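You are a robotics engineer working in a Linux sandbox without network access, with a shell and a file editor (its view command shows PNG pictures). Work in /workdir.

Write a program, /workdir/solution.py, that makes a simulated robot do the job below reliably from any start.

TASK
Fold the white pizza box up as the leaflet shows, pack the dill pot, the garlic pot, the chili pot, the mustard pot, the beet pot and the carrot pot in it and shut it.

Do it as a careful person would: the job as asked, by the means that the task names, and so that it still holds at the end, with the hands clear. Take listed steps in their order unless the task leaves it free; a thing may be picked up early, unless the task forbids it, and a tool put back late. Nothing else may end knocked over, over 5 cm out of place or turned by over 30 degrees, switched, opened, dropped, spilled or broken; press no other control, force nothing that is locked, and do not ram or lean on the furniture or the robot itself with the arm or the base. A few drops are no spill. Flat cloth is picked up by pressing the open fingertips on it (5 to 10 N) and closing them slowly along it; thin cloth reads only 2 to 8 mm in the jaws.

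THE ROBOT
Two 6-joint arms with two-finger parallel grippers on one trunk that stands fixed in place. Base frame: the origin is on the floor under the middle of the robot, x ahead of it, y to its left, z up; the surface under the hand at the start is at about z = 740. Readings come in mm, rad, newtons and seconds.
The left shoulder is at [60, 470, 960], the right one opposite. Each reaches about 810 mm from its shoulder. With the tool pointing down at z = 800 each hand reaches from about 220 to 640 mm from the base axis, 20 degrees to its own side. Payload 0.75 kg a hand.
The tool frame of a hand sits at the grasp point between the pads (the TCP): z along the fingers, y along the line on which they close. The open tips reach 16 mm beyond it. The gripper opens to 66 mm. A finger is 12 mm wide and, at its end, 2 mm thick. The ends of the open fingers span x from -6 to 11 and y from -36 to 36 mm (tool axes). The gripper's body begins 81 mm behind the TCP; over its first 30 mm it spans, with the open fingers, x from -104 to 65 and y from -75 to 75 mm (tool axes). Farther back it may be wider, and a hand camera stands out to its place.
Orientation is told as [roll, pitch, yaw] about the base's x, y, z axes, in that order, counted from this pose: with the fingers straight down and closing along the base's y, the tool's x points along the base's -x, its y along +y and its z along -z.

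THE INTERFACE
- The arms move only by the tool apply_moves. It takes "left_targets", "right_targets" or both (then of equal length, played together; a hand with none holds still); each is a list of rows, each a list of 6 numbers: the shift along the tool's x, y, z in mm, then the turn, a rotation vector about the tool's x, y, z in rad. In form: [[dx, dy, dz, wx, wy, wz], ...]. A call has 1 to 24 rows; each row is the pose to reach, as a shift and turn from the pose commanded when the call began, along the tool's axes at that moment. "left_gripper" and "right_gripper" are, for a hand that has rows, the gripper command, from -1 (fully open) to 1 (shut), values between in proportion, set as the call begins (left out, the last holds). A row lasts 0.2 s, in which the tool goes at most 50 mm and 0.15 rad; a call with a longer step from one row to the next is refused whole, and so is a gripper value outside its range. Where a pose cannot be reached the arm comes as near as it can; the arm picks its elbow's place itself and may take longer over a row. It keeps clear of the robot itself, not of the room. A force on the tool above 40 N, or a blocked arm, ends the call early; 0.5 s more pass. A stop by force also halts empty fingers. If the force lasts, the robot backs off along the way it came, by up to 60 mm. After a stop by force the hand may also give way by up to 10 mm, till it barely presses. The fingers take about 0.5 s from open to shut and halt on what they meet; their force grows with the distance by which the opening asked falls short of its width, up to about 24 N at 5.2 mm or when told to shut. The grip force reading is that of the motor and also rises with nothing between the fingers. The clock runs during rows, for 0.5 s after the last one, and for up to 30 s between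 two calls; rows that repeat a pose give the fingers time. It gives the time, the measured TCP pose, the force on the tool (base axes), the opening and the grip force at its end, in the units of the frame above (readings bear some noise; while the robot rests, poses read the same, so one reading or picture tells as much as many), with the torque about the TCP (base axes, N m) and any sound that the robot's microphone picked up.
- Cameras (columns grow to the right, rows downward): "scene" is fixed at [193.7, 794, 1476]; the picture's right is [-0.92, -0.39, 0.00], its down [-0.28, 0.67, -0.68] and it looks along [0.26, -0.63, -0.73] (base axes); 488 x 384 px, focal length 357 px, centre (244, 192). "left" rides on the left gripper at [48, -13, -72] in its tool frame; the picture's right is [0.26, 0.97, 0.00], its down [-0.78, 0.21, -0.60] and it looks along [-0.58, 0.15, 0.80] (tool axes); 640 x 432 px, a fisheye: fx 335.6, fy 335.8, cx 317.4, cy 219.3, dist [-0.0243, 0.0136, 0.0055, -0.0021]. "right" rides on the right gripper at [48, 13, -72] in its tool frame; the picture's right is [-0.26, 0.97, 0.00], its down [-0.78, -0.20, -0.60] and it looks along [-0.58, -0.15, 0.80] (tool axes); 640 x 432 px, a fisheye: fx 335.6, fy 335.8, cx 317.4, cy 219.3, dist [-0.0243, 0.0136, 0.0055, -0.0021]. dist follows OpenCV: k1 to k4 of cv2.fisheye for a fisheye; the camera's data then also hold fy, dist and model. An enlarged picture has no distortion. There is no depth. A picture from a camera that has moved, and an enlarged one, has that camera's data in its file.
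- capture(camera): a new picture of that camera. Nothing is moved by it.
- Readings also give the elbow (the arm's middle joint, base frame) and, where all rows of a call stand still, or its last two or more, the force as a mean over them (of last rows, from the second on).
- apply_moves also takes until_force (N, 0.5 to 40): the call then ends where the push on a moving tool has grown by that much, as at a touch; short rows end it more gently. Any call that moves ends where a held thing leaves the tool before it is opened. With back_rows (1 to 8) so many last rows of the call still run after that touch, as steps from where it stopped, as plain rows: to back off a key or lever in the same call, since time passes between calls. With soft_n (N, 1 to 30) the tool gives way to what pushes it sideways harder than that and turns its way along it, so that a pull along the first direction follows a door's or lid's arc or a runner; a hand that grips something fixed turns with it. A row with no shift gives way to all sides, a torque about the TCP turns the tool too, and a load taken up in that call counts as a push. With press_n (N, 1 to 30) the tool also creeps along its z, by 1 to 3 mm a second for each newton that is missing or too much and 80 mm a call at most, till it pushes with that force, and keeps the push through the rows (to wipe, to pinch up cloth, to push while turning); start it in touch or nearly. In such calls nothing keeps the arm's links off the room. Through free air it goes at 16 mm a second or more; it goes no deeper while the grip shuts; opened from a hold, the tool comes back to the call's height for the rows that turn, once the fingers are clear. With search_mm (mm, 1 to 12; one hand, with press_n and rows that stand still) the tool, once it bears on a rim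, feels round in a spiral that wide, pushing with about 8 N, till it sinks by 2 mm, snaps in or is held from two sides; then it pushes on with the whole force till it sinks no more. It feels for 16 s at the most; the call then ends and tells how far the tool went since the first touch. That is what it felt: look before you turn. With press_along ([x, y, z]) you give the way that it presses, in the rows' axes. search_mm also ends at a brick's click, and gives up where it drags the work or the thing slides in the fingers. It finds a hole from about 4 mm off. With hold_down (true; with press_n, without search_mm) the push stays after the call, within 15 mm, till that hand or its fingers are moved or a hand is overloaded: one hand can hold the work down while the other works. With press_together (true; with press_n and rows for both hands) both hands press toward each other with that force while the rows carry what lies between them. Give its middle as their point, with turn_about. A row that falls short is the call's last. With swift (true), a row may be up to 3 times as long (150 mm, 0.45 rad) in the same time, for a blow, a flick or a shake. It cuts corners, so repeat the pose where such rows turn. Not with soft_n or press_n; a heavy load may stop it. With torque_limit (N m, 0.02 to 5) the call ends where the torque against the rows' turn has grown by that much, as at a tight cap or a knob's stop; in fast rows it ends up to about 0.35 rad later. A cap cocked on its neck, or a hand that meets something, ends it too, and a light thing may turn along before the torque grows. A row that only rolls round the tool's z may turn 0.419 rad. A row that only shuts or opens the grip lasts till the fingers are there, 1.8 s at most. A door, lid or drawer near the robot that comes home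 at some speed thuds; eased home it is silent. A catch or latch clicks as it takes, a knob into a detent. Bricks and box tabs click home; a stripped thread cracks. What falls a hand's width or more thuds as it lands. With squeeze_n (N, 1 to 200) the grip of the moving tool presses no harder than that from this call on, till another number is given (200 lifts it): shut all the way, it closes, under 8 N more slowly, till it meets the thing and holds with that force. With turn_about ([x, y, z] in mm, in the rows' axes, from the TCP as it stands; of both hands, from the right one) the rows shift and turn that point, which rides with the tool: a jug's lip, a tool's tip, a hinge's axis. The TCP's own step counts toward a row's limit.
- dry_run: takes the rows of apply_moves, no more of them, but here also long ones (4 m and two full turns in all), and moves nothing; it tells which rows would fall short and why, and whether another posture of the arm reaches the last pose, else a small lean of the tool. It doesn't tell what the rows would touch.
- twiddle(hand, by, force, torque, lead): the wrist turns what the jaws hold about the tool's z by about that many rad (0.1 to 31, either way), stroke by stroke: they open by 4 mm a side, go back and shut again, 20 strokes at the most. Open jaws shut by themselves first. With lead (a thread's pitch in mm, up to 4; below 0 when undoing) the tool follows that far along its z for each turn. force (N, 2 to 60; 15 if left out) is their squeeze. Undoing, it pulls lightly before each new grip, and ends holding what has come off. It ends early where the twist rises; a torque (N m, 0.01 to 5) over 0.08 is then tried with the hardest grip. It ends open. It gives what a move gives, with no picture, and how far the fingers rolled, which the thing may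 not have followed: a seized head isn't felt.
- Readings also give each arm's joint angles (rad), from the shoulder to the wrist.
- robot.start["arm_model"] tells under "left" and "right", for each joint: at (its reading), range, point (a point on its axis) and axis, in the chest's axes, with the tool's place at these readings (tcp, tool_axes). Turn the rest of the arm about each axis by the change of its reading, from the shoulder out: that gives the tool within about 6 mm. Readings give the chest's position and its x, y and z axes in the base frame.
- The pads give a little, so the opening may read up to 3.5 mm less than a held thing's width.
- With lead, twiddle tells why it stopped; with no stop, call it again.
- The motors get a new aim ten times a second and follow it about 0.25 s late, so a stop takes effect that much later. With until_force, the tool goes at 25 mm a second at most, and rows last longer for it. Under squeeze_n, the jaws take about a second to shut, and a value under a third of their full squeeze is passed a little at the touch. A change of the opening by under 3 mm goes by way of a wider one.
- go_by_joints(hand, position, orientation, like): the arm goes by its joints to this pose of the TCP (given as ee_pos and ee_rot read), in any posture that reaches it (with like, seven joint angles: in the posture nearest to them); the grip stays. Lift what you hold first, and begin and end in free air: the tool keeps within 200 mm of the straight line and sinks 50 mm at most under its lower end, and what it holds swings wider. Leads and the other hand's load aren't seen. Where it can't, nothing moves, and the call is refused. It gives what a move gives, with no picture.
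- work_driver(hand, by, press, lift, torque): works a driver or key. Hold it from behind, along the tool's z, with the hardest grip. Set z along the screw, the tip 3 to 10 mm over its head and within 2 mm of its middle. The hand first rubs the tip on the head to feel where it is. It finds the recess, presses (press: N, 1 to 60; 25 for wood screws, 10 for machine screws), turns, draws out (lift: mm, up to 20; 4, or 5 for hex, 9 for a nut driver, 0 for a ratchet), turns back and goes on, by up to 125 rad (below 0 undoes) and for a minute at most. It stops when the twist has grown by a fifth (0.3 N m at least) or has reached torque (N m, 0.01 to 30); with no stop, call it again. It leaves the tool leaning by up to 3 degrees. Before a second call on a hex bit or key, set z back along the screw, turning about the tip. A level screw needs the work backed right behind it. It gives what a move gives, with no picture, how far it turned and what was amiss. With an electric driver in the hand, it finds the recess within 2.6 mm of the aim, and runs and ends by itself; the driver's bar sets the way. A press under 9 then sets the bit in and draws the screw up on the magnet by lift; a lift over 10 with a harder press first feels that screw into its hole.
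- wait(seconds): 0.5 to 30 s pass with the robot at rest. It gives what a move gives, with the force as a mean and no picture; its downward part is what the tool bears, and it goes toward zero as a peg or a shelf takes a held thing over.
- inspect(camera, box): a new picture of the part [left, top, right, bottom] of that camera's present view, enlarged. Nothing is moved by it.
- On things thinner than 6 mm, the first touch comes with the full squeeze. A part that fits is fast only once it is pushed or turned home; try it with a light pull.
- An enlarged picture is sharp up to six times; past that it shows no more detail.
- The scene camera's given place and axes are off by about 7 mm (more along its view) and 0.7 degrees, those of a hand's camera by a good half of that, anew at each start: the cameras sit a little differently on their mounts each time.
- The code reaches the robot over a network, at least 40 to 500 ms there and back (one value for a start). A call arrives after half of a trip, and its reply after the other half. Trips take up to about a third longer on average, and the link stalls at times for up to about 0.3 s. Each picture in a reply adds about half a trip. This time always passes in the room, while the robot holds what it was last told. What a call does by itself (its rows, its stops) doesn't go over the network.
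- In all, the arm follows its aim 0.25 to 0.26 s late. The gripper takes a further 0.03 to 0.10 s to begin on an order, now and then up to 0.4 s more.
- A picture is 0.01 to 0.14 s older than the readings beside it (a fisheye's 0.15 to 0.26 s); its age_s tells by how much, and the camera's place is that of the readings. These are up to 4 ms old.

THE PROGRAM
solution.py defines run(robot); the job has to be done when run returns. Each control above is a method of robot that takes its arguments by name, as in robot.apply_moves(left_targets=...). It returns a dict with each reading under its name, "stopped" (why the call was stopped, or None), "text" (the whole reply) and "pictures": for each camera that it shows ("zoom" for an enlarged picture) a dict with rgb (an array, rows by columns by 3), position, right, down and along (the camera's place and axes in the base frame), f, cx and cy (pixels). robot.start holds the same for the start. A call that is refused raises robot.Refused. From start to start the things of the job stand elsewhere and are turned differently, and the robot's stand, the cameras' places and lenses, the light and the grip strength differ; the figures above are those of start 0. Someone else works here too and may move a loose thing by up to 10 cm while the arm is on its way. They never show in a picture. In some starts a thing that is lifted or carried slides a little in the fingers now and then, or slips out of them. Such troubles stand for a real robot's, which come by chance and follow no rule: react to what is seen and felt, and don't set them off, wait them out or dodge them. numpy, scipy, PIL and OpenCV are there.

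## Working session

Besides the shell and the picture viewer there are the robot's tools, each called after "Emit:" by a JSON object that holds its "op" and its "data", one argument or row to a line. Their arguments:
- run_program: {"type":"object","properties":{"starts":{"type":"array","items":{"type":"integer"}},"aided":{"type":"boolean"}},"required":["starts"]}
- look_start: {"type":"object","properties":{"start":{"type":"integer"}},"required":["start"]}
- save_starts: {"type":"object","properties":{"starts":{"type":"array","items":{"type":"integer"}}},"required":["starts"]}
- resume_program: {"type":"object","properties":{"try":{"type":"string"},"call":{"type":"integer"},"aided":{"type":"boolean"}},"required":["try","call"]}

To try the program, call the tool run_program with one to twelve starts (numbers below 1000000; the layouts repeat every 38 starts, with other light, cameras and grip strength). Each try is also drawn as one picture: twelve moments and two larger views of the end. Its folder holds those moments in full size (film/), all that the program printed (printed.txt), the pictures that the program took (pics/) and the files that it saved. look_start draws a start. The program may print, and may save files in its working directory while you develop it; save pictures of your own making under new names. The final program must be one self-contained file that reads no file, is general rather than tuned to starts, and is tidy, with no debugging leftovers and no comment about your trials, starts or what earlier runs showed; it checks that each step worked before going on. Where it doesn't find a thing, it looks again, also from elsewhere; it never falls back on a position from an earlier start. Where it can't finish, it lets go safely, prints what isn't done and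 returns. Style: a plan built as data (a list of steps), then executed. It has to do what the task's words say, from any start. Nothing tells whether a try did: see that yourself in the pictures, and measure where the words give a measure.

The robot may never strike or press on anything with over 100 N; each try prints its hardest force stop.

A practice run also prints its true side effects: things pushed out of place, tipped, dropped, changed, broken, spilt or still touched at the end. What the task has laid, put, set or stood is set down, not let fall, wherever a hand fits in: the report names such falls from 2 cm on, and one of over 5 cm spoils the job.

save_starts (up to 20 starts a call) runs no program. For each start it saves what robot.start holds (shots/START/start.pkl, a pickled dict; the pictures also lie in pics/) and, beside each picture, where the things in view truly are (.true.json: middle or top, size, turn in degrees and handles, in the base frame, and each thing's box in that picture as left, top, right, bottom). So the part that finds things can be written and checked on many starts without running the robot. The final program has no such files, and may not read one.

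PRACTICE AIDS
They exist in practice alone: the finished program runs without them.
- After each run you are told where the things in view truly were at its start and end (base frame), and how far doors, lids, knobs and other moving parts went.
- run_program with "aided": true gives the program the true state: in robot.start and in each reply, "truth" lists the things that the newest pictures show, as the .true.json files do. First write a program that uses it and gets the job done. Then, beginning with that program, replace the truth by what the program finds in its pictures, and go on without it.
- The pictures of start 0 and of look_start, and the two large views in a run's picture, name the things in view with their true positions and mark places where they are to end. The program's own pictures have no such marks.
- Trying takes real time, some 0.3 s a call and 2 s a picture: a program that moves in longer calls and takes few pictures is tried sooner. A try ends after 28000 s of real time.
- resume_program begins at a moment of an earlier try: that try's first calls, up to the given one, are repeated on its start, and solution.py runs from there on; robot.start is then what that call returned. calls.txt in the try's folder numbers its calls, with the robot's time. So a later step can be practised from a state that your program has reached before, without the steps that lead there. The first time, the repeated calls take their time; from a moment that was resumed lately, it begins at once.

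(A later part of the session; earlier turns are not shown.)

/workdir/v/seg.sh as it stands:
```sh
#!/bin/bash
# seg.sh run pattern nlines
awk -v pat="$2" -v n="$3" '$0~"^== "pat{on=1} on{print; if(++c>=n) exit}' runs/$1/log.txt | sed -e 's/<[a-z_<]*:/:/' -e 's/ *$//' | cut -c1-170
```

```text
truly, parts that move: white pizza box left side turns from 90 (shut) to 0 (open) degrees: 0 at the start, 0 to 139.7 on the way, 90.5 at the end; white pizza box front wall turns from 90 (shut) to 0 (open) degrees: -0 at the start, -1.2 to 90.8 on the way, 89.4 at the end; white pizza box back wall turns from 90 (shut) to 0 (open) degrees: -0 at the start, -0.7 to 54 on the way, 44.4 at the end; white pizza box left front ear turns from 90 (shut) to 0 (open) degrees: -0 at the start, -10.7 to 128.6 on the way, 89.6 at the end; white pizza box left back ear turns from 90 (shut) to 0 (open) degrees: 0 at the start, -10.7 to 151.1 on the way, 89.7 at the end; white pizza box wall top turns from 90 (shut) to 0 (open) degrees: -0 at the start, -0.6 to 90 on the way, 86.9 at the end; white pizza box right side turns from 90 (shut) to 0 (open) degrees: 0 at the start, 0 to 138.8 on the way, 91.5 at the end; white pizza box inner wall turns from 90 (shut) to 0 (open) degrees: 0 at the start, -0.1 to 136.1 on the way, 92.3 at the end
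Not yet done: roll the inner wall over until its tabs click
Trouble (roll the inner wall over until its tabs click): the right hand has missed the box
Not yet done: shut the lid
Trouble (shut the lid): the lid does not go down
Trouble (shut the lid): the lid does not go down
Trouble (shut the lid): the box cannot be made out
Not done: shut the lid

start 69: the program ran to its end; ended at 2986 s after 1780 calls; force stops 1, the hardest at 40 N; side effects: none; picture: runs/061_start69/film.png
truly, at the start (base frame, mm): white pizza box middle [412.0, 81.0, 741.0], turned 13.0 degrees; dill pot middle [334.0, -175.0, 752.0], turned 65.0 degrees; white pizza box inside top [411.0, 82.0, 743.0], turned 13.0 degrees; garlic pot middle [310.0, -278.0, 752.0], turned -97.0 degrees; chili pot middle [466.0, -284.0, 752.0], turned -104.0 degrees; mustard pot middle [632.0, -149.0, 752.0], turned 13.0 degrees; beet pot middle [402.0, -251.0, 752.0], turned 86.0 degrees; carrot pot middle [687.0, -223.0, 752.0], turned 40.0 degrees; wiper cage middle [390.0, -440.0, 768.0], turned -70.0 degrees; white pizza box left side middle [304.0, 55.0, 741.0], turned to 0.0 degrees (shut 90.0, open 0.0); white pizza box left back ear middle [278.0, 167.0, 741.0], turned to 0.0 degrees (shut 90.0, open 0.0); white pizza box left front ear middle [331.0, -59.0, 741.0], turned to -0.0 degrees (shut 90.0, open 0.0); white pizza box back wall middle [385.0, 193.0, 741.0], turned to -0.0 degrees (shut 90.0, open 0.0); white pizza box front wall middle [438.0, -32.0, 741.0], turned to -0.0 degrees (shut 90.0, open 0.0); spouted bowl middle [549.0, -510.0, 773.0], turned -90.0 degrees; cone sieve middle [380.0, -565.0, 769.0], turned -90.0 degrees
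truly, at the end (base frame, mm): white pizza box middle [406.0, 166.0, 741.0], turned -4.0 degrees; white pizza box inside top [406.0, 167.0, 743.0], turned -4.0 degrees; white pizza box left back ear middle [352.0, 258.0, 766.0], turned to 89.4 degrees (shut 90.0, open 0.0); white pizza box back wall middle [412.0, 258.0, 766.0], turned to 87.5 degrees (shut 90.0, open 0.0); wiper cage middle [390.0, -440.0, 768.0], turned -70.0 degrees; white pizza box lid middle [406.0, 173.0, 786.0], turned to 94.7 degrees (shut 90.0, open 0.0); white pizza box left lid wing middle [324.0, 176.0, 767.0], turned to 90.7 degrees (shut 90.0, open 0.0); white pizza box left side middle [319.0, 172.0, 766.0], turned to 89.6 degrees (shut 90.0, open 0.0); white pizza box right side middle [492.0, 160.0, 766.0], turned to 89.6 degrees (shut 90.0, open 0.0); white pizza box wall top middle [400.0, 77.0, 790.0], turned to 88.8 degrees (shut 90.0, open 0.0); flat lid middle [357.0, 561.0, 764.0], turned -93.0 degrees; cone sieve middle [380.0, -565.0, 769.0], turned -90.0 degrees; white pizza box inner wall middle [400.0, 81.0, 766.0], turned to 90.3 degrees (shut 90.0, open 0.0); flat lid middle [439.0, 556.0, 764.0], turned -94.0 degrees; white pizza box front wall middle [399.0, 74.0, 766.0], turned to 89.4 degrees (shut 90.0, open 0.0); screw band middle [530.0, 518.0, 747.0], turned -90.0 degrees
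truly, parts that move: white pizza box left side turns from 90 (shut) to 0 (open) degrees: 0 at the start, 0 to 141.6 on the way, 89.6 at the end; white pizza box left back ear turns from 90 (shut) to 0 (open) degrees: 0 at the start, -14.8 to 149.3 on the way, 89.4 at the end; white pizza box left front ear turns from 90 (shut) to 0 (open) degrees: -0 at the start, -14.8 to 132.1 on the way, 89.8 at the end; white pizza box back wall turns from 90 (shut) to 0 (open) degrees: -0 at the start, -0.8 to 87.5 on the way, 87.5 at the end; white pizza box front wall turns from 90 (shut) to 0 (open) degrees: -0 at the start, -2.8 to 94.1 on the way, 89.4 at the end; white pizza box lid turns from 90 (shut) to 0 (open) degrees: 0 at the start, -1.6 to 94.7 on the way, 94.7 at the end; white pizza box left lid wing turns from 90 (shut) to 0 (open) degrees: 0 at the start, 0 to 153 on the way, 90.7 at the end; white pizza box right back ear turns from 90 (shut) to 0 (open) degrees: 0 at the start, -8 to 153.1 on the way, 89.5 at the end
Trouble (crease the inner wall): the left hand cannot reach there
The box is folded, packed and shut.

start 53: the program ran to its end; ended at 3011 s after 1793 calls; force stops 3, the hardest at 40 N; side effects: none; picture: runs/061_start53/film.png
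truly, at the start (base frame, mm): white pizza box middle [395.0, 235.0, 741.0], turned -11.0 degrees; dill pot middle [514.0, -20.0, 752.0], turned -24.0 degrees; white pizza box inside top [396.0, 237.0, 743.0], turned -11.0 degrees; garlic pot middle [583.0, -192.0, 752.0], turned -119.0 degrees; chili pot middle [393.0, -92.0, 752.0], turned 168.0 degrees; mustard pot middle [468.0, -202.0, 752.0], turned -83.0 degrees; beet pot middle [368.0, -21.0, 752.0], turned 66.0 degrees; carrot pot middle [496.0, -120.0, 752.0], turned 120.0 degrees; white pizza box left front ear middle [265.0, 140.0, 741.0], turned to -0.0 degrees (shut 90.0, open 0.0); white pizza box front wall middle [374.0, 122.0, 741.0], turned to -0.0 degrees (shut 90.0, open 0.0); white pizza box left side middle [287.0, 256.0, 741.0], turned to 0.0 degrees (shut 90.0, open 0.0); white pizza box wall top middle [369.0, 95.0, 741.0], turned to -0.0 degrees (shut 90.0, open 0.0); white pizza box inner wall middle [364.0, 68.0, 741.0], turned to 0.0 degrees (shut 90.0, open 0.0); wiper cage middle [340.0, -290.0, 768.0], turned -70.0 degrees; white pizza box right front ear middle [483.0, 100.0, 741.0], turned to -0.0 degrees (shut 90.0, open 0.0); white pizza box right side middle [504.0, 215.0, 741.0], turned to 0.0 degrees (shut 90.0, open 0.0)
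truly, at the end (base frame, mm): white pizza box inside top [407.0, 197.0, 743.0], turned -6.0 degrees; wiper cage middle [340.0, -290.0, 768.0], turned -70.0 degrees; white pizza box left back ear middle [357.0, 290.0, 766.0], turned to 89.4 degrees (shut 90.0, open 0.0); cone sieve middle [330.0, -415.0, 769.0], turned -90.0 degrees; white pizza box lid middle [407.0, 202.0, 786.0], turned to 94.6 degrees (shut 90.0, open 0.0); white pizza box back wall middle [416.0, 287.0, 766.0], turned to 87.5 degrees (shut 90.0, open 0.0); white pizza box left lid wing middle [326.0, 209.0, 767.0], turned to 91.1 degrees (shut 90.0, open 0.0); white pizza box left side middle [320.0, 205.0, 766.0], turned to 89.6 degrees (shut 90.0, open 0.0); spouted bowl middle [499.0, -360.0, 773.0], turned -90.0 degrees; white pizza box wall top middle [397.0, 107.0, 790.0], turned to 88.3 degrees (shut 90.0, open 0.0); white pizza box right side middle [492.0, 186.0, 766.0], turned to 89.6 degrees (shut 90.0, open 0.0); white pizza box inner wall middle [397.0, 111.0, 766.0], turned to 90.9 degrees (shut 90.0, open 0.0); orange seal ring middle [300.0, -513.0, 744.0], turned -90.0 degrees; white pizza box front wall middle [396.0, 104.0, 766.0], turned to 89.4 degrees (shut 90.0, open 0.0); strainer stand middle [460.0, -575.0, 793.0], turned -90.0 degrees; flat lid middle [308.0, 672.0, 764.0], turned -90.0 degrees
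truly, parts that move: white pizza box left front ear turns from 90 (shut) to 0 (open) degrees: -0 at the start, -22.1 to 130 on the way, 89.9 at the end; white pizza box front wall turns from 90 (shut) to 0 (open) degrees: -0 at the start, -2.9 to 90.6 on the way, 89.4 at the end; white pizza box left side turns from 90 (shut) to 0 (open) degrees: 0 at the start, 0 to 144 on the way, 89.6 at the end; white pizza box wall top turns from 90 (shut) to 0 (open) degrees: -0 at the start, -0.7 to 91.5 on the way, 88.3 at the end; white pizza box inner wall turns from 90 (shut) to 0 (open) degrees: 0 at the start, -0.2 to 133.9 on the way, 90.9 at the end; white pizza box right front ear turns from 90 (shut) to 0 (open) degrees: -0 at the start, -3.1 to 134.8 on the way, 89.6 at the end; white pizza box right side turns from 90 (shut) to 0 (open) degrees: 0 at the start, 0 to 136 on the way, 89.6 at the end; white pizza box back wall turns from 90 (shut) to 0 (open) degrees: -0 at the start, -0.4 to 87.5 on the way, 87.5 at the end
Not yet done: roll the inner wall over until its tabs click
The box is folded, packed and shut.

start 38: the program ran to its end; ended at 3388 s after 1658 calls; force stops 2, the hardest at 40 N; side effects: none; picture: runs/061_start38/film.png
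truly, at the start (base frame, mm): white pizza box middle [423.0, 197.0, 741.0], turned 7.0 degrees; dill pot middle [425.0, -51.0, 752.0], turned 105.0 degrees; white pizza box inside top [423.0, 199.0, 743.0], turned 7.0 degrees; garlic pot middle [358.0, -179.0, 752.0], turned -7.0 degrees; chili pot middle [356.0, -94.0, 752.0], turned -106.0 degrees; mustard pot middle [282.0, 0.0, 752.0], turned 179.0 degrees; beet pot middle [525.0, -36.0, 752.0], turned -108.0 degrees; carrot pot middle [501.0, -117.0, 752.0], turned -89.0 degrees; wiper cage middle [340.0, -290.0, 768.0], turned -70.0 degrees; white pizza box left side middle [313.0, 184.0, 741.0], turned to 0.0 degrees (shut 90.0, open 0.0); white pizza box left back ear middle [299.0, 298.0, 741.0], turned to 0.0 degrees (shut 90.0, open 0.0); white pizza box back wall middle [409.0, 312.0, 741.0], turned to -0.0 degrees (shut 90.0, open 0.0); spouted bowl middle [499.0, -360.0, 773.0], turned -90.0 degrees; white pizza box left front ear middle [328.0, 67.0, 741.0], turned to -0.0 degrees (shut 90.0, open 0.0); white pizza box front wall middle [437.0, 82.0, 741.0], turned to -0.0 degrees (shut 90.0, open 0.0); white pizza box inner wall middle [444.0, 29.0, 741.0], turned to 0.0 degrees (shut 90.0, open 0.0)
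truly, at the end (base frame, mm): white pizza box inside top [408.0, 213.0, 743.0], turned -3.0 degrees; white pizza box left back ear middle [353.0, 302.0, 766.0], turned to 89.6 degrees (shut 90.0, open 0.0); wiper cage middle [340.0, -290.0, 768.0], turned -70.0 degrees; white pizza box back wall middle [413.0, 303.0, 766.0], turned to 87.5 degrees (shut 90.0, open 0.0); white pizza box lid middle [408.0, 218.0, 786.0], turned to 94.7 degrees (shut 90.0, open 0.0); cone sieve middle [330.0, -415.0, 769.0], turned -90.0 degrees; white pizza box left lid wing middle [326.0, 220.0, 767.0], turned to 88.9 degrees (shut 90.0, open 0.0); white pizza box left side middle [321.0, 216.0, 766.0], turned to 89.6 degrees (shut 90.0, open 0.0); spouted bowl middle [499.0, -360.0, 773.0], turned -90.0 degrees; white pizza box wall top middle [403.0, 122.0, 790.0], turned to 85.4 degrees (shut 90.0, open 0.0); white pizza box right side middle [494.0, 206.0, 766.0], turned to 89.6 degrees (shut 90.0, open 0.0); white pizza box inner wall middle [403.0, 126.0, 766.0], turned to 93.7 degrees (shut 90.0, open 0.0); white pizza box front wall middle [403.0, 119.0, 766.0], turned to 89.4 degrees (shut 90.0, open 0.0); orange seal ring middle [300.0, -513.0, 744.0], turned -90.0 degrees; strainer stand middle [460.0, -575.0, 793.0], turned -90.0 degrees; pizza box leaflet middle [703.0, 235.0, 873.0], turned -98.0 degrees
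truly, parts that move: white pizza box left side turns from 90 (shut) to 0 (open) degrees: 0 at the start, 0 to 141.1 on the way, 89.6 at the end; white pizza box left back ear turns from 90 (shut) to 0 (open) degrees: 0 at the start, -13.7 to 149 on the way, 89.6 at the end; white pizza box back wall turns from 90 (shut) to 0 (open) degrees: -0 at the start, -0.7 to 87.5 on the way, 87.5 at the end; white pizza box left front ear turns from 90 (shut) to 0 (open) degrees: -0 at the start, -13.8 to 134 on the way, 89.6 at the end; white pizza box front wall turns from 90 (shut) to 0 (open) degrees: -0 at the start, -0.3 to 90.6 on the way, 89.4 at the end; white pizza box inner wall turns from 90 (shut) to 0 (open) degrees: 0 at the start, -0.1 to 144 on the way, 93.7 at the end; white pizza box left lid wing turns from 90 (shut) to 0 (open) degrees: 0 at the start, 0 to 149.9 on the way, 88.9 at the end; white pizza box lid turns from 90 (shut) to 0 (open) degrees: 0 at the start, -1.4 to 94.7 on the way, 94.7 at the end
The box is folded, packed and shut.

start 39: the program ran to its end; ended at 3182 s after 1755 calls; force stops 3, the hardest at 40 N; side effects: none; picture: runs/061_start39/film.png
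truly, at the start (base frame, mm): white pizza box middle [365.0, 83.0, 741.0], turned -9.0 degrees; dill pot middle [380.0, -170.0, 752.0], turned -157.0 degrees; white pizza box inside top [365.0, 84.0, 743.0], turned -9.0 degrees; garlic pot middle [344.0, -246.0, 752.0], turned 35.0 degrees; chili pot middle [504.0, -217.0, 752.0], turned -103.0 degrees; mustard pot middle [599.0, -216.0, 752.0], turned 95.0 degrees; beet pot middle [533.0, -145.0, 752.0], turned 32.0 degrees; carrot pot middle [569.0, -303.0, 752.0], turned -164.0 degrees; white pizza box front wall middle [347.0, -32.0, 741.0], turned to -0.0 degrees (shut 90.0, open 0.0); white pizza box left side middle [255.0, 99.0, 741.0], turned to 0.0 degrees (shut 90.0, open 0.0); white pizza box wall top middle [343.0, -59.0, 741.0], turned to -0.0 degrees (shut 90.0, open 0.0); white pizza box right side middle [474.0, 66.0, 741.0], turned to 0.0 degrees (shut 90.0, open 0.0); white pizza box left front ear middle [238.0, -17.0, 741.0], turned to -0.0 degrees (shut 90.0, open 0.0); white pizza box back wall middle [382.0, 197.0, 741.0], turned to -0.0 degrees (shut 90.0, open 0.0); white pizza box inner wall middle [339.0, -85.0, 741.0], turned to 0.0 degrees (shut 90.0, open 0.0); white pizza box right front ear middle [456.0, -50.0, 741.0], turned to -0.0 degrees (shut 90.0, open 0.0)
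truly, at the end (base frame, mm): white pizza box middle [409.0, 204.0, 741.0], turned -6.0 degrees; white pizza box inside top [409.0, 205.0, 743.0], turned -6.0 degrees; white pizza box left back ear middle [358.0, 298.0, 766.0], turned to 89.4 degrees (shut 90.0, open 0.0); wiper cage middle [340.0, -390.0, 768.0], turned -70.0 degrees; white pizza box lid middle [409.0, 210.0, 786.0], turned to 94.3 degrees (shut 90.0, open 0.0); white pizza box back wall middle [418.0, 296.0, 766.0], turned to 87.8 degrees (shut 90.0, open 0.0); white pizza box left lid wing middle [328.0, 216.0, 767.0], turned to 91.8 degrees (shut 90.0, open 0.0); white pizza box left side middle [322.0, 212.0, 766.0], turned to 89.6 degrees (shut 90.0, open 0.0); white pizza box wall top middle [400.0, 116.0, 790.0], turned to 88.2 degrees (shut 90.0, open 0.0); cone sieve middle [330.0, -515.0, 769.0], turned -90.0 degrees; white pizza box right side middle [495.0, 195.0, 766.0], turned to 89.6 degrees (shut 90.0, open 0.0); white pizza box inner wall middle [400.0, 119.0, 766.0], turned to 90.9 degrees (shut 90.0, open 0.0); white pizza box front wall middle [400.0, 112.0, 766.0], turned to 89.4 degrees (shut 90.0, open 0.0); spouted bowl middle [499.0, -460.0, 773.0], turned -90.0 degrees; flat lid middle [395.0, 593.0, 764.0], turned -86.0 degrees; screw band middle [481.0, 574.0, 747.0], turned -87.0 degrees
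truly, parts that move: white pizza box front wall turns from 90 (shut) to 0 (open) degrees: -0 at the start, -0.3 to 98.2 on the way, 89.4 at the end; white pizza box left side turns from 90 (shut) to 0 (open) degrees: 0 at the start, 0 to 141 on the way, 89.6 at the end; white pizza box wall top turns from 90 (shut) to 0 (open) degrees: -0 at the start, -0.7 to 91.4 on the way, 88.2 at the end; white pizza box right side turns from 90 (shut) to 0 (open) degrees: 0 at the start, 0 to 137.4 on the way, 89.6 at the end; white pizza box left front ear turns from 90 (shut) to 0 (open) degrees: -0 at the start, -13.5 to 136.1 on the way, 89.6 at the end; white pizza box back wall turns from 90 (shut) to 0 (open) degrees: -0 at the start, -0.6 to 87.8 on the way, 87.8 at the end; white pizza box inner wall turns from 90 (shut) to 0 (open) degrees: 0 at the start, -0.3 to 140.5 on the way, 90.9 at the end; white pizza box right front ear turns from 90 (shut) to 0 (open) degrees: -0 at the start, -6 to 135.5 on the way, 89.6 at the end
The box is folded, packed and shut.

start 40: the program ran to its end; ended at 2806 s after 1622 calls; force stops 7, the hardest at 40 N; side effects: none; picture: runs/061_start40/film.png
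truly, at the start (base frame, mm): white pizza box middle [450.0, 200.0, 741.0], turned 12.0 degrees; dill pot middle [543.0, -179.0, 752.0], turned -167.0 degrees; white pizza box inside top [450.0, 201.0, 743.0], turned 12.0 degrees; garlic pot middle [303.0, -129.0, 752.0], turned -79.0 degrees; chili pot middle [376.0, -115.0, 752.0], turned -143.0 degrees; mustard pot middle [559.0, -22.0, 752.0], turned 11.0 degrees; beet pot middle [467.0, -102.0, 752.0], turned -42.0 degrees; carrot pot middle [664.0, -156.0, 752.0], turned -134.0 degrees; white pizza box left side middle [342.0, 176.0, 741.0], turned to 0.0 degrees (shut 90.0, open 0.0); white pizza box left front ear middle [367.0, 61.0, 741.0], turned to -0.0 degrees (shut 90.0, open 0.0); juice cup middle [360.0, -660.0, 767.0], turned -90.0 degrees; white pizza box front wall middle [475.0, 87.0, 741.0], turned to -0.0 degrees (shut 90.0, open 0.0); white pizza box wall top middle [481.0, 60.0, 741.0], turned to -0.0 degrees (shut 90.0, open 0.0); white pizza box left back ear middle [318.0, 289.0, 741.0], turned to 0.0 degrees (shut 90.0, open 0.0); white pizza box inner wall middle [487.0, 33.0, 741.0], turned to 0.0 degrees (shut 90.0, open 0.0); white pizza box back wall middle [426.0, 313.0, 741.0], turned to -0.0 degrees (shut 90.0, open 0.0)
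truly, at the end (base frame, mm): white pizza box middle [403.0, 203.0, 741.0], turned -4.0 degrees; white pizza box inside top [403.0, 205.0, 743.0], turned -4.0 degrees; cone sieve middle [380.0, -365.0, 769.0], turned -90.0 degrees; white pizza box back wall middle [410.0, 295.0, 766.0], turned to 87.5 degrees (shut 90.0, open 0.0); white pizza box lid middle [404.0, 210.0, 786.0], turned to 94.7 degrees (shut 90.0, open 0.0); wiper cage middle [390.0, -240.0, 768.0], turned -70.0 degrees; white pizza box left lid wing middle [323.0, 214.0, 767.0], turned to 92.7 degrees (shut 90.0, open 0.0); white pizza box left side middle [317.0, 209.0, 766.0], turned to 89.6 degrees (shut 90.0, open 0.0); orange seal ring middle [350.0, -463.0, 744.0], turned -90.0 degrees; white pizza box wall top middle [397.0, 115.0, 790.0], turned to 87.6 degrees (shut 90.0, open 0.0); white pizza box right side middle [490.0, 196.0, 766.0], turned to 89.6 degrees (shut 90.0, open 0.0); white pizza box inner wall middle [397.0, 118.0, 766.0], turned to 91.6 degrees (shut 90.0, open 0.0); white pizza box front wall middle [396.0, 111.0, 766.0], turned to 89.4 degrees (shut 90.0, open 0.0); spouted bowl middle [549.0, -318.0, 773.0], turned -89.0 degrees; strainer stand middle [510.0, -525.0, 793.0], turned -90.0 degrees; juice cup middle [360.0, -660.0, 767.0], turned -90.0 degrees
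truly, parts that move: white pizza box left side turns from 90 (shut) to 0 (open) degrees: 0 at the start, 0 to 140.7 on the way, 89.6 at the end; white pizza box left front ear turns from 90 (shut) to 0 (open) degrees: -0 at the start, -12.9 to 130.5 on the way, 90.5 at the end; white pizza box front wall turns from 90 (shut) to 0 (open) degrees: -0 at the start, -0.3 to 90.6 on the way, 89.4 at the end; white pizza box wall top turns from 90 (shut) to 0 (open) degrees: -0 at the start, -0.9 to 90.5 on the way, 87.6 at the end; white pizza box left back ear turns from 90 (shut) to 0 (open) degrees: 0 at the start, -12.9 to 148.2 on the way, 89.4 at the end; white pizza box inner wall turns from 90 (shut) to 0 (open) degrees: 0 at the start, -0.1 to 146.1 on the way, 91.6 at the end; white pizza box back wall turns from 90 (shut) to 0 (open) degrees: -0 at the start, -0.5 to 87.5 on the way, 87.5 at the end; white pizza box left lid wing turns from 90 (shut) to 0 (open) degrees: 0 at the start, 0 to 156.1 on the way, 92.7 at the end
The box is folded, packed and shut.

start 41: the program ran to its end; ended at 3375 s after 1890 calls; force stops 2, the hardest at 43 N; side effects: none; picture: runs/061_start41/film.png
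truly, at the start (base frame, mm): white pizza box middle [389.0, 238.0, 741.0], turned -17.0 degrees; dill pot middle [342.0, -158.0, 752.0], turned 105.0 degrees; white pizza box inside top [389.0, 239.0, 743.0], turned -17.0 degrees; garlic pot middle [525.0, -147.0, 752.0], turned 70.0 degrees; chili pot middle [346.0, -62.0, 752.0], turned -174.0 degrees; mustard pot middle [291.0, 14.0, 752.0], turned 156.0 degrees; beet pot middle [491.0, -23.0, 752.0], turned 28.0 degrees; carrot pot middle [493.0, -231.0, 752.0], turned -162.0 degrees; wiper cage middle [340.0, -290.0, 768.0], turned -70.0 degrees; spouted bowl middle [499.0, -360.0, 773.0], turned -90.0 degrees; white pizza box left front ear middle [249.0, 157.0, 741.0], turned to -0.0 degrees (shut 90.0, open 0.0); cone sieve middle [330.0, -415.0, 769.0], turned -90.0 degrees; white pizza box inner wall middle [340.0, 75.0, 741.0], turned to 0.0 degrees (shut 90.0, open 0.0); white pizza box wall top middle [347.0, 101.0, 741.0], turned to -0.0 degrees (shut 90.0, open 0.0); white pizza box front wall middle [355.0, 127.0, 741.0], turned to -0.0 degrees (shut 90.0, open 0.0); white pizza box right front ear middle [461.0, 93.0, 741.0], turned to -0.0 degrees (shut 90.0, open 0.0)
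truly, at the end (base frame, mm): white pizza box middle [402.0, 198.0, 741.0], turned -7.0 degrees; white pizza box inside top [402.0, 200.0, 743.0], turned -7.0 degrees; wiper cage middle [340.0, -290.0, 768.0], turned -70.0 degrees; white pizza box left back ear middle [354.0, 293.0, 766.0], turned to 89.4 degrees (shut 90.0, open 0.0); cone sieve middle [330.0, -415.0, 769.0], turned -90.0 degrees; white pizza box lid middle [403.0, 205.0, 786.0], turned to 94.3 degrees (shut 90.0, open 0.0); white pizza box back wall middle [414.0, 290.0, 766.0], turned to 87.9 degrees (shut 90.0, open 0.0); white pizza box left lid wing middle [321.0, 213.0, 767.0], turned to 89.7 degrees (shut 90.0, open 0.0); white pizza box left side middle [316.0, 209.0, 766.0], turned to 89.6 degrees (shut 90.0, open 0.0); white pizza box wall top middle [391.0, 110.0, 790.0], turned to 87.5 degrees (shut 90.0, open 0.0); spouted bowl middle [499.0, -360.0, 773.0], turned -90.0 degrees; white pizza box right side middle [488.0, 188.0, 766.0], turned to 89.6 degrees (shut 90.0, open 0.0); white pizza box inner wall middle [392.0, 114.0, 766.0], turned to 91.6 degrees (shut 90.0, open 0.0); orange seal ring middle [300.0, -513.0, 744.0], turned -90.0 degrees; white pizza box front wall middle [391.0, 107.0, 766.0], turned to 89.4 degrees (shut 90.0, open 0.0); strainer stand middle [460.0, -575.0, 793.0], turned -90.0 degrees
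truly, parts that move: white pizza box left front ear turns from 90 (shut) to 0 (open) degrees: -0 at the start, -17 to 128.8 on the way, 90.1 at the end; white pizza box inner wall turns from 90 (shut) to 0 (open) degrees: 0 at the start, -0.3 to 134.9 on the way, 91.6 at the end; white pizza box wall top turns from 90 (shut) to 0 (open) degrees: -0 at the start, -0.2 to 90.4 on the way, 87.5 at the end; white pizza box front wall turns from 90 (shut) to 0 (open) degrees: -0 at the start, -2.8 to 91.6 on the way, 89.4 at the end; white pizza box right front ear turns from 90 (shut) to 0 (open) degrees: -0 at the start, -6.1 to 135.8 on the way, 89.6 at the end; white pizza box left side turns from 90 (shut) to 0 (open) degrees: 0 at the start, 0 to 142.1 on the way, 89.6 at the end; white pizza box left back ear turns from 90 (shut) to 0 (open) degrees: 0 at the start, -16.9 to 149 on the way, 89.4 at the end; white pizza box back wall turns from 90 (shut) to 0 (open) degrees: -0 at the start, -0.8 to 87.9 on the way, 87.9 at the end
Not yet done: roll the inner wall over until its tabs click
Not yet done: roll the inner wall over until its tabs click
Not yet done: roll the inner wall over until its tabs click
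Trouble (pack the six pots): the beet pot is not in the fingers
The box is folded, packed and shut.

start 44: the program ran to its end; ended at 3203 s after 1720 calls; force stops 5, the hardest at 40 N; side effects: none; picture: runs/061_start44/film.png
truly, at the start (base frame, mm): white pizza box middle [400.0, 230.0, 741.0], turned 30.0 degrees; dill pot middle [326.0, -113.0, 752.0], turned -95.0 degrees; white pizza box inside top [399.0, 232.0, 743.0], turned 30.0 degrees; garlic pot middle [366.0, -3.0, 752.0], turned -114.0 degrees; chili pot middle [421.0, -131.0, 752.0], turned -146.0 degrees; mustard pot middle [527.0, 6.0, 752.0], turned -108.0 degrees; beet pot middle [543.0, -201.0, 752.0], turned -130.0 degrees; carrot pot middle [437.0, -33.0, 752.0], turned 167.0 degrees; white pizza box left side middle [304.0, 174.0, 741.0], turned to 0.0 degrees (shut 90.0, open 0.0); white pizza box front wall middle [459.0, 131.0, 741.0], turned to -0.0 degrees (shut 90.0, open 0.0); white pizza box left front ear middle [364.0, 73.0, 741.0], turned to -0.0 degrees (shut 90.0, open 0.0); wiper cage middle [340.0, -290.0, 768.0], turned -70.0 degrees; white pizza box back wall middle [341.0, 330.0, 741.0], turned to -0.0 degrees (shut 90.0, open 0.0); white pizza box wall top middle [472.0, 107.0, 741.0], turned to -0.0 degrees (shut 90.0, open 0.0); white pizza box left back ear middle [246.0, 274.0, 741.0], turned to 0.0 degrees (shut 90.0, open 0.0); white pizza box right side middle [495.0, 287.0, 741.0], turned to 0.0 degrees (shut 90.0, open 0.0)
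truly, at the end (base frame, mm): white pizza box inside top [425.0, 210.0, 743.0], turned -2.0 degrees; wiper cage middle [340.0, -290.0, 768.0], turned -70.0 degrees; white pizza box back wall middle [429.0, 301.0, 766.0], turned to 87.5 degrees (shut 90.0, open 0.0); white pizza box lid middle [426.0, 216.0, 786.0], turned to 94.7 degrees (shut 90.0, open 0.0); cone sieve middle [330.0, -415.0, 769.0], turned -90.0 degrees; white pizza box left lid wing middle [344.0, 217.0, 767.0], turned to 91.0 degrees (shut 90.0, open 0.0); white pizza box left side middle [339.0, 212.0, 766.0], turned to 89.6 degrees (shut 90.0, open 0.0); spouted bowl middle [499.0, -360.0, 773.0], turned -90.0 degrees; white pizza box wall top middle [422.0, 120.0, 790.0], turned to 86.6 degrees (shut 90.0, open 0.0); white pizza box right side middle [512.0, 205.0, 766.0], turned to 89.6 degrees (shut 90.0, open 0.0); white pizza box inner wall middle [422.0, 124.0, 766.0], turned to 92.5 degrees (shut 90.0, open 0.0); white pizza box front wall middle [421.0, 117.0, 766.0], turned to 89.4 degrees (shut 90.0, open 0.0); orange seal ring middle [300.0, -513.0, 744.0], turned -90.0 degrees; strainer stand middle [460.0, -575.0, 793.0], turned -90.0 degrees; pizza box leaflet middle [732.0, 259.0, 873.0], turned -86.0 degrees; flat lid middle [309.0, 673.0, 764.0], turned -89.0 degrees
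truly, parts that move: white pizza box left side turns from 90 (shut) to 0 (open) degrees: 0 at the start, 0 to 143.8 on the way, 89.6 at the end; white pizza box front wall turns from 90 (shut) to 0 (open) degrees: -0 at the start, -2.3 to 91 on the way, 89.4 at the end; white pizza box left front ear turns from 90 (shut) to 0 (open) degrees: -0 at the start, -21.7 to 137 on the way, 89.6 at the end; white pizza box back wall turns from 90 (shut) to 0 (open) degrees: -0 at the start, -0.4 to 87.5 on the way, 87.5 at the end; white pizza box wall top turns from 90 (shut) to 0 (open) degrees: -0 at the start, -1 to 89.2 on the way, 86.6 at the end; white pizza box left back ear turns from 90 (shut) to 0 (open) degrees: 0 at the start, -21.7 to 148.8 on the way, 89.4 at the end; white pizza box right side turns from 90 (shut) to 0 (open) degrees: 0 at the start, 0 to 140.8 on the way, 89.6 at the end; white pizza box left lid wing turns from 90 (shut) to 0 (open) degrees: 0 at the start, 0 to 153.6 on the way, 91 at the end
Trouble (shut the lid): the right hand has missed the box
The box is folded, packed and shut.

start 49: the program ran to its end; ended at 3394 s after 1697 calls; force stops 0; side effects: none; picture: runs/061_start49/film.png
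truly, at the start (base frame, mm): white pizza box middle [379.0, 112.0, 741.0], turned -3.0 degrees; dill pot middle [406.0, -206.0, 752.0], turned -114.0 degrees; white pizza box inside top [379.0, 114.0, 743.0], turned -3.0 degrees; garlic pot middle [336.0, -279.0, 752.0], turned -87.0 degrees; chili pot middle [409.0, -115.0, 752.0], turned -159.0 degrees; mustard pot middle [610.0, -90.0, 752.0], turned 153.0 degrees; carrot pot middle [335.0, -207.0, 752.0], turned 177.0 degrees; wiper cage middle [340.0, -390.0, 768.0], turned -70.0 degrees; spouted bowl middle [499.0, -460.0, 773.0], turned -90.0 degrees; cone sieve middle [330.0, -515.0, 769.0], turned -90.0 degrees; white pizza box left front ear middle [264.0, 0.0, 741.0], turned to -0.0 degrees (shut 90.0, open 0.0); white pizza box left side middle [269.0, 117.0, 741.0], turned to 0.0 degrees (shut 90.0, open 0.0); white pizza box front wall middle [374.0, -4.0, 741.0], turned to -0.0 degrees (shut 90.0, open 0.0); white pizza box wall top middle [373.0, -31.0, 741.0], turned to -0.0 degrees (shut 90.0, open 0.0); white pizza box inner wall middle [372.0, -58.0, 741.0], turned to 0.0 degrees (shut 90.0, open 0.0); white pizza box left back ear middle [274.0, 232.0, 741.0], turned to 0.0 degrees (shut 90.0, open 0.0)
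truly, at the end (base frame, mm): white pizza box middle [399.0, 204.0, 741.0], turned -5.0 degrees; white pizza box inside top [399.0, 206.0, 743.0], turned -5.0 degrees; white pizza box left back ear middle [347.0, 297.0, 766.0], turned to 89.4 degrees (shut 90.0, open 0.0); wiper cage middle [340.0, -390.0, 768.0], turned -70.0 degrees; white pizza box back wall middle [407.0, 296.0, 766.0], turned to 87.5 degrees (shut 90.0, open 0.0); white pizza box lid middle [400.0, 211.0, 786.0], turned to 94.7 degrees (shut 90.0, open 0.0); white pizza box left lid wing middle [318.0, 215.0, 767.0], turned to 91.0 degrees (shut 90.0, open 0.0); white pizza box left side middle [313.0, 211.0, 766.0], turned to 89.6 degrees (shut 90.0, open 0.0); white pizza box wall top middle [392.0, 116.0, 790.0], turned to 87.7 degrees (shut 90.0, open 0.0); cone sieve middle [330.0, -515.0, 769.0], turned -90.0 degrees; white pizza box right side middle [486.0, 197.0, 766.0], turned to 89.6 degrees (shut 90.0, open 0.0); white pizza box inner wall middle [392.0, 119.0, 766.0], turned to 91.4 degrees (shut 90.0, open 0.0); white pizza box front wall middle [392.0, 112.0, 766.0], turned to 89.4 degrees (shut 90.0, open 0.0); spouted bowl middle [499.0, -460.0, 773.0], turned -90.0 degrees; flat lid middle [311.0, 587.0, 764.0], turned -87.0 degrees; flat lid middle [394.0, 589.0, 764.0], turned -86.0 degrees
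truly, parts that move: white pizza box left front ear turns from 90 (shut) to 0 (open) degrees: -0 at the start, -14 to 132.7 on the way, 89.6 at the end; white pizza box left side turns from 90 (shut) to 0 (open) degrees: 0 at the start, 0 to 141.2 on the way, 89.6 at the end; white pizza box front wall turns from 90 (shut) to 0 (open) degrees: -0 at the start, -0.3 to 93.8 on the way, 89.4 at the end; white pizza box wall top turns from 90 (shut) to 0 (open) degrees: -0 at the start, -1.1 to 90.9 on the way, 87.7 at the end; white pizza box inner wall turns from 90 (shut) to 0 (open) degrees: 0 at the start, -0.1 to 145 on the way, 91.4 at the end; white pizza box left back ear turns from 90 (shut) to 0 (open) degrees: 0 at the start, -14 to 148.7 on the way, 89.4 at the end; white pizza box back wall turns from 90 (shut) to 0 (open) degrees: -0 at the start, -0.5 to 87.5 on the way, 87.5 at the end; white pizza box left lid wing turns from 90 (shut) to 0 (open) degrees: 0 at the start, 0 to 153.6 on the way, 91 at the end
The box is folded, packed and shut.

start 54: the program ran to its end; ended at 3637 s after 1845 calls; force stops 5, the hardest at 44 N; side effects: none; picture: runs/061_start54/film.png
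truly, at the start (base frame, mm): white pizza box middle [429.0, 230.0, 741.0], turned 14.0 degrees; dill pot middle [282.0, -14.0, 752.0], turned 158.0 degrees; white pizza box inside top [429.0, 232.0, 743.0], turned 14.0 degrees; garlic pot middle [367.0, -178.0, 752.0], turned -29.0 degrees; chili pot middle [540.0, 0.0, 752.0], turned 104.0 degrees; mustard pot middle [532.0, -131.0, 752.0], turned 147.0 degrees; beet pot middle [507.0, -228.0, 752.0], turned -178.0 degrees; carrot pot middle [376.0, -71.0, 752.0], turned 127.0 degrees; wiper cage middle [340.0, -290.0, 768.0], turned -70.0 degrees; white pizza box left side middle [322.0, 203.0, 741.0], turned to 0.0 degrees (shut 90.0, open 0.0); white pizza box left front ear middle [351.0, 89.0, 741.0], turned to -0.0 degrees (shut 90.0, open 0.0); white pizza box front wall middle [458.0, 118.0, 741.0], turned to -0.0 degrees (shut 90.0, open 0.0); white pizza box wall top middle [464.0, 91.0, 741.0], turned to -0.0 degrees (shut 90.0, open 0.0); white pizza box left back ear middle [294.0, 315.0, 741.0], turned to 0.0 degrees (shut 90.0, open 0.0); white pizza box back wall middle [401.0, 342.0, 741.0], turned to -0.0 degrees (shut 90.0, open 0.0); white pizza box inner wall middle [471.0, 65.0, 741.0], turned to 0.0 degrees (shut 90.0, open 0.0)
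truly, at the end (base frame, mm): white pizza box middle [403.0, 207.0, 741.0], turned -4.0 degrees; white pizza box inside top [403.0, 209.0, 743.0], turned -4.0 degrees; wiper cage middle [340.0, -290.0, 768.0], turned -70.0 degrees; white pizza box back wall middle [409.0, 299.0, 766.0], turned to 87.5 degrees (shut 90.0, open 0.0); white pizza box lid middle [403.0, 214.0, 786.0], turned to 94.7 degrees (shut 90.0, open 0.0); cone sieve middle [330.0, -415.0, 769.0], turned -90.0 degrees; white pizza box left lid wing middle [321.0, 217.0, 767.0], turned to 89.8 degrees (shut 90.0, open 0.0); white pizza box left side middle [316.0, 213.0, 766.0], turned to 89.6 degrees (shut 90.0, open 0.0); spouted bowl middle [498.0, -360.0, 773.0], turned -89.0 degrees; white pizza box wall top middle [397.0, 119.0, 790.0], turned to 88.3 degrees (shut 90.0, open 0.0); white pizza box right side middle [489.0, 201.0, 766.0], turned to 89.6 degrees (shut 90.0, open 0.0); white pizza box inner wall middle [397.0, 122.0, 766.0], turned to 90.9 degrees (shut 90.0, open 0.0); white pizza box front wall middle [396.0, 115.0, 766.0], turned to 89.4 degrees (shut 90.0, open 0.0); orange seal ring middle [300.0, -513.0, 744.0], turned -90.0 degrees; strainer stand middle [460.0, -575.0, 793.0], turned -90.0 degrees; flat lid middle [308.0, 672.0, 764.0], turned -90.0 degrees
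truly, parts that move: white pizza box left side turns from 90 (shut) to 0 (open) degrees: 0 at the start, 0 to 141.1 on the way, 89.6 at the end; white pizza box left front ear turns from 90 (shut) to 0 (open) degrees: -0 at the start, -13.7 to 133.9 on the way, 89.9 at the end; white pizza box front wall turns from 90 (shut) to 0 (open) degrees: -0 at the start, -0.3 to 96.3 on the way, 89.4 at the end; white pizza box wall top turns from 90 (shut) to 0 (open) degrees: -0 at the start, -0.7 to 91.2 on the way, 88.3 at the end; white pizza box left back ear turns from 90 (shut) to 0 (open) degrees: 0 at the start, -13.7 to 150.8 on the way, 89.4 at the end; white pizza box back wall turns from 90 (shut) to 0 (open) degrees: -0 at the start, -0.6 to 87.5 on the way, 87.5 at the end; white pizza box inner wall turns from 90 (shut) to 0 (open) degrees: 0 at the start, -0.2 to 142 on the way, 90.9 at the end; white pizza box left lid wing turns from 90 (shut) to 0 (open) degrees: 0 at the start, 0 to 151.2 on the way, 89.8 at the end
Trouble (roll the inner wall over until its tabs click): the inner wall is not in the fingers
Trouble (roll the inner wall over until its tabs click): the inner wall is not in the fingers
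Trouble (pack the six pots): the chili pot is not in the fingers
The box is folded, packed and shut.
```

```bash
cd /workdir; v/seg.sh 061_start75 "shut the lid" 75 | cut -c1-135 | grep -v "^[0-9]* \(jaws\|rise\)"; for s in 45 72 69 53 38 39 40 41 44 49 54; do echo "== $s $(grep -c SABOTAGE runs/061_start$s/log.txt) $(v/seg.sh 061_start$s "shut the lid" 130 | grep "push_through.* ph \(3[0-9]\|-10\|-9\|-11\) " | awk '{printf "B%s/%s:%s,%s ", $8,$10,$21,$22}')"; done
```

```text
== shut the lid 1880 t=3526 real 2617
1882 swing: A -56 57 282 B 10 64 282 ph 0 w 66/0 F -1 -1 -0 | 43 14 74 92 89 89 89 90 91 89 | 1 0 0
1884 TRACK 1 1.84 ok bw,l [400.7 162.4] -6.0 fw=90 wt=82 iw=98 bw=46 l=10 lf=73 ls=89 lfe=90 lbe=91 llw=93 rs=89 rfe=90 rbe=92 rlw=89 E
1885 swing: l 314 171 82 w 44/0 F 1 0 1
1886 to: l 315 172 26 w 44/0 F 0 -1 1
1888 move_box: l 324 212 28 w 2/29 F 3 -2 -3
1889 to: l 325 213 28 w 2/28 F 1 -2 -2
1892 swing: l 428 283 243 w 66/0 F 0 -1 -2
1894 TRACK 1 1.47 ok  [409.8 201.2] -6.8 fw=90 wt=82 iw=98 bw=45 l=11 lf=73 ls=89 lfe=90 lbe=90 llw=93 rs=89 rfe=90 rbe=91 rlw=89 ERR [
1896 swing: A -17 51 282 B 48 58 283 ph 0 w 66/0 F -1 -4 0 | 42 14 74 92 89 89 89 90 91 89 | 40 -6 -1
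1898 TRACK 1 1.90 ok bw,l [408.5 202.6] -6.8 fw=90 wt=82 iw=98 bw=45 l=10 lf=75 ls=88 lfe=90 lbe=91 llw=92 rs=89 rfe=90 rbe=92 rlw=88 E
1899 swing: R -517 -82 248 w 0/20 F -2 2 0 | 42 14 74 92 89 89 89 90 91 89 | -0 -1 0
1900 swing: R -298 -16 212 w 0/21 F -3 1 -0 | 42 14 74 92 89 89 89 90 91 89 | -0 -1 0
1901 swing: R -200 130 127 w 0/20 F -4 1 2 | 42 14 74 92 89 89 89 90 91 89 | -0 -1 0
1902 to: R -170 112 65 w 0/20 F -3 1 2 | 42 14 74 92 89 89 89 90 91 89 | -0 -1 0
1903 to: R -170 109 66 w 0/21 F -2 1 2 | 42 14 74 92 89 89 89 90 91 89 | -0 -1 0
1904 to: R -169 112 65 w 0/21 F 0 -0 1 | 42 14 74 92 89 89 89 90 91 89 | -0 -1 0
1905 to: R -169 114 64 w 0/20 F 1 -0 -1 | 42 14 74 92 89 89 89 90 91 89 | -0 -1 0
1906 __init__: R -169 112 52 w 0/20 F -2 1 2 | 42 14 74 92 89 89 89 90 91 89 | -0 -1 0
1907 press: R -168 112 52 w 0/20 F -2 1 14 | 42 14 74 92 89 89 89 90 91 90 | -0 -1 0
1908 swing: A 96 -0 242 B 158 -0 219 ph -20 w 66/0 F -0 -0 1 | 42 14 74 92 89 89 89 90 91 90 | -0 -1 0
1909 to: A 73 -1 177 B 135 -1 154 ph -20 w 66/0 F -1 -1 -0 | 42 14 74 92 89 89 89 90 91 90 | -0 -1 0
1910 to: A 72 0 172 B 134 -0 150 ph -20 w 66/0 F 1 -0 1 | 42 14 74 92 89 89 89 90 91 90 | -0 -1 0
1911 to: A 71 0 174 B 133 0 152 ph -20 w 66/0 F -1 -0 -2 | 42 14 74 92 89 89 89 90 91 90 | -0 -1 0
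1912 push_to: A -110 -2 206 B -48 -2 184 ph -20 w 66/0 F 2 3 1 | 42 23 74 92 89 89 89 90 91 90 | -0 -1 0
1913 push_to: A -149 -3 182 B -87 -3 160 ph -20 w 66/0 F 2 3 0 | 42 38 74 92 89 89 89 90 91 90 | -0 -1 0
1914 press: R -168 112 51 w 0/20 F -2 0 18 | 42 38 74 92 89 89 89 90 91 90 | -0 -1 0
1915 push_through: A -165 -1 161 B -101 -1 146 ph -14 w 66/0 F 3 3 0 | 42 46 74 92 89 89 89 90 91 90 | -0 -1 0
1916 push_through: A -178 -2 140 B -113 -2 132 ph -7 w 66/0 F 4 4 1 | 42 53 74 92 89 89 89 90 91 90 | -0 -1 0
1917 push_through: A -188 -2 118 B -122 -1 119 ph 0 w 66/0 F 3 3 1 | 42 60 74 92 89 89 89 90 91 90 | -0 -1 0
SABOTAGE
1918 push_through: A -197 -1 82 B -133 -1 96 ph 12 w 66/1 F 3 3 0 | 42 60 74 92 89 89 89 90 91 90 | -0 -1 0
1919 push_through: A -188 0 84 B -134 0 99 ph 16 w 56/0 F 3 3 1 | 42 60 74 92 89 89 89 90 91 90 | -0 -2 0
1920 push_through: A -176 1 82 B -136 1 99 ph 22 w 44/0 F 3 3 1 | 42 70 81 92 89 89 89 90 91 90 | -0 -2 0
1921 push_through: A -170 2 83 B -144 1 101 ph 35 w 32/1 F 4 4 1 | 42 70 88 92 89 89 89 90 91 90 | -0 -2 0
1922 push_through: A -175 -0 73 B -149 -0 91 ph 35 w 32/0 F 5 4 0 | 42 70 82 92 89 89 89 90 91 90 | -0 -1 0
1923 push_through: A -175 1 66 B -148 1 85 ph 35 w 33/3 F -1 -1 8 | 42 70 80 92 89 89 89 90 91 90 | -0 -2 0
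1924 push_through: A -175 -0 65 B -148 -0 84 ph 35 w 33/4 F 2 5 10 | 42 70 80 92 89 89 89 90 91 90 | -0 -2 0
1925 push_through: A -186 1 74 B -145 0 81 ph 9 w 42/1 F -3 -2 8 | 42 70 74 92 89 89 89 90 91 90 | -0 -1 0
1926 push_through: A -183 -2 80 B -140 -2 73 ph -10 w 44/0 F -2 -5 -1 | 42 84 66 92 89 89 89 90 91 90 | -0 -1 0
1927 leave: R -167 112 52 w 0/21 F -2 1 3 | 42 84 66 92 89 89 89 90 91 90 | -0 -1 0
1928 leave: R -198 129 123 w 0/21 F 4 0 -2 | 42 83 65 92 89 89 89 90 91 89 | -0 3 2
1929 swing: R -369 -62 226 w 66/0 F 4 -1 -1 | 42 83 65 92 89 89 89 90 91 89 | -0 3 2
1930 swing: R -568 -59 241 w 66/0 F 3 -2 0 | 42 83 65 92 89 89 89 90 91 89 | -0 3 2
1931 swing: R -621 57 264 w 66/0 F 2 -2 -0 | 42 82 65 92 89 89 89 90 91 89 | -0 3 2
1932 shut_lid: A -184 -0 76 B -140 -0 68 ph -10 w 44/0 F 0 0 2 | 42 84 60 92 89 89 89 90 91 89 | -0 3 2
1933 shut_lid: A -186 -0 63 B -143 -0 55 ph -10 w 44/1 F 2 5 9 | 42 88 19 92 89 89 89 90 91 89 | -1 2 1
1934 shut_lid: A -185 -1 60 B -142 -1 52 ph -10 w 44/0 F 1 2 17 | 42 89 -6 92 89 89 89 90 91 89 | -1 2 2
1935 wait: A -183 -1 58 B -140 -1 50 ph -10 w 44/0 F 2 1 15 | 42 92 -30 92 89 89 89 90 91 89 | -1 2 2
1936 shut_lid: A -184 -3 61 B -140 -2 54 ph -10 w 44/0 F 1 1 -1 | 42 92 -7 92 89 89 89 90 91 89 | -1 2 2
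1937 shut_lid: A -183 -0 62 B -140 0 54 ph -10 w 44/0 F -1 -2 -1 | 42 91 -7 92 89 89 89 90 91 89 | -1 2 2
1938 shut_lid: A -182 1 70 B -138 1 62 ph -10 w 44/0 F -2 -3 -1 | 42 88 -7 92 89 89 89 90 91 89 | -1 2 2
1939 shut_lid: A -184 -1 85 B -140 -1 77 ph -10 w 44/0 F 0 -2 -1 | 42 83 -4 92 89 89 89 90 91 89 | -1 2 2
1940 shut_lid: A -182 -2 114 B -139 -1 106 ph -10 w 44/0 F 0 -0 -2 | 42 76 -3 92 89 89 89 90 91 89 | -1 2 2
1941 shut_lid: A -184 -2 175 B -140 -2 168 ph -10 w 44/0 F -0 -2 -1 | 42 61 -3 92 89 89 89 90 91 89 | -1 2 2
1943 swing: A -70 42 282 B -13 75 281 ph -0 w 66/0 F -1 -3 0 | 51 56 -3 92 89 89 89 89 88 89 | -1 2 1
1945 TRACK 1 0.96 no bw,l [409.1 192.7] -5.5 fw=98 wt=82 iw=98 bw=87 l=92 lf=88 ls=79 lfe=90 lbe=91 llw=92 rs=91 rfe=91 rbe=92 rlw=88 E
1946 swing: A -3 42 307 B -36 -16 307 ph -0 w 66/0 F 1 4 -2 | 51 56 -3 92 89 89 89 89 88 89 | -1 2 1
1948 TRACK 2 1.47 ok bw,l [407.4 193.7] -5.6 fw=97 wt=82 iw=98 bw=44 l=63 lf=90 ls=89 lfe=88 lbe=91 llw=90 rs=90 rfe=90 rbe=92 rlw=87 E
>> Not yet done: shut the lid
1949 swing: A -6 136 266 B 58 120 265 ph -1 w 66/0 F -0 -3 0 | 51 56 -3 92 89 89 89 89 88 89 | 7 -0 0
1950 swing: A -8 62 282 B -2 -4 282 ph 0 w 66/0 F 0 3 -1 | 51 56 -3 92 89 89 89 89 88 89 | 7 -0 0
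1952 TRACK 1 0.52 no bw,l [408.2 196. ] -5.7 fw=93 wt=82 iw=98 bw=47 l=60 lf=93 ls=89 lfe=90 lbe=91 llw=90 rs=88 rfe=90 rbe=92 rlw=87 E
== 45 1 B-143/100:73,90 B-147/90:73,85 B-147/86:73,83 B-147/86:73,82 B-143/84:73,80 B-131/96:78,114 B-133/86:80,114 B-135/79:83,113 B-135/72:85,112 B-137/71:86,93 
== 72 1 B-143/99:73,90 B-146/89:73,87 B-146/84:73,88 B-147/84:73,88 B-142/83:81,88 B-132/95:78,112 B-132/84:81,113 B-134/78:82,110 B-134/74:84,110 B-138/71:85,91 
== 69 0 B-134/98:76,111 B-138/88:79,110 B-139/82:81,109 B-139/76:83,108 B-138/72:85,92 
== 53 0 B-137/98:76,102 B-139/88:80,102 B-140/81:82,102 B-139/75:84,108 B-138/72:85,97 
== 38 0 B-135/99:76,109 B-138/90:79,106 B-137/85:81,103 B-138/75:84,106 B-139/70:86,90 
== 39 0 B-135/95:77,110 B-136/86:80,110 B-136/80:82,110 B-137/75:84,110 B-139/72:86,92 
== 40 0 B-135/99:76,108 B-138/89:79,106 B-137/84:81,107 B-139/79:83,104 B-137/70:85,92 
== 41 0 B-136/97:76,106 B-138/87:80,106 B-137/79:82,109 B-137/75:84,108 B-137/73:85,108 
== 44 0 B-134/97:76,110 B-136/88:79,109 B-139/81:82,107 B-139/73:84,108 B-138/69:87,91 
== 49 0 B-134/95:77,111 B-135/85:80,119 B-137/78:82,114 B-138/73:84,108 B-138/71:86,91 
== 54 0 B-133/97:76,108 B-136/87:79,104 B-137/81:81,103 B-137/76:83,104 B-138/71:85,91 
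```

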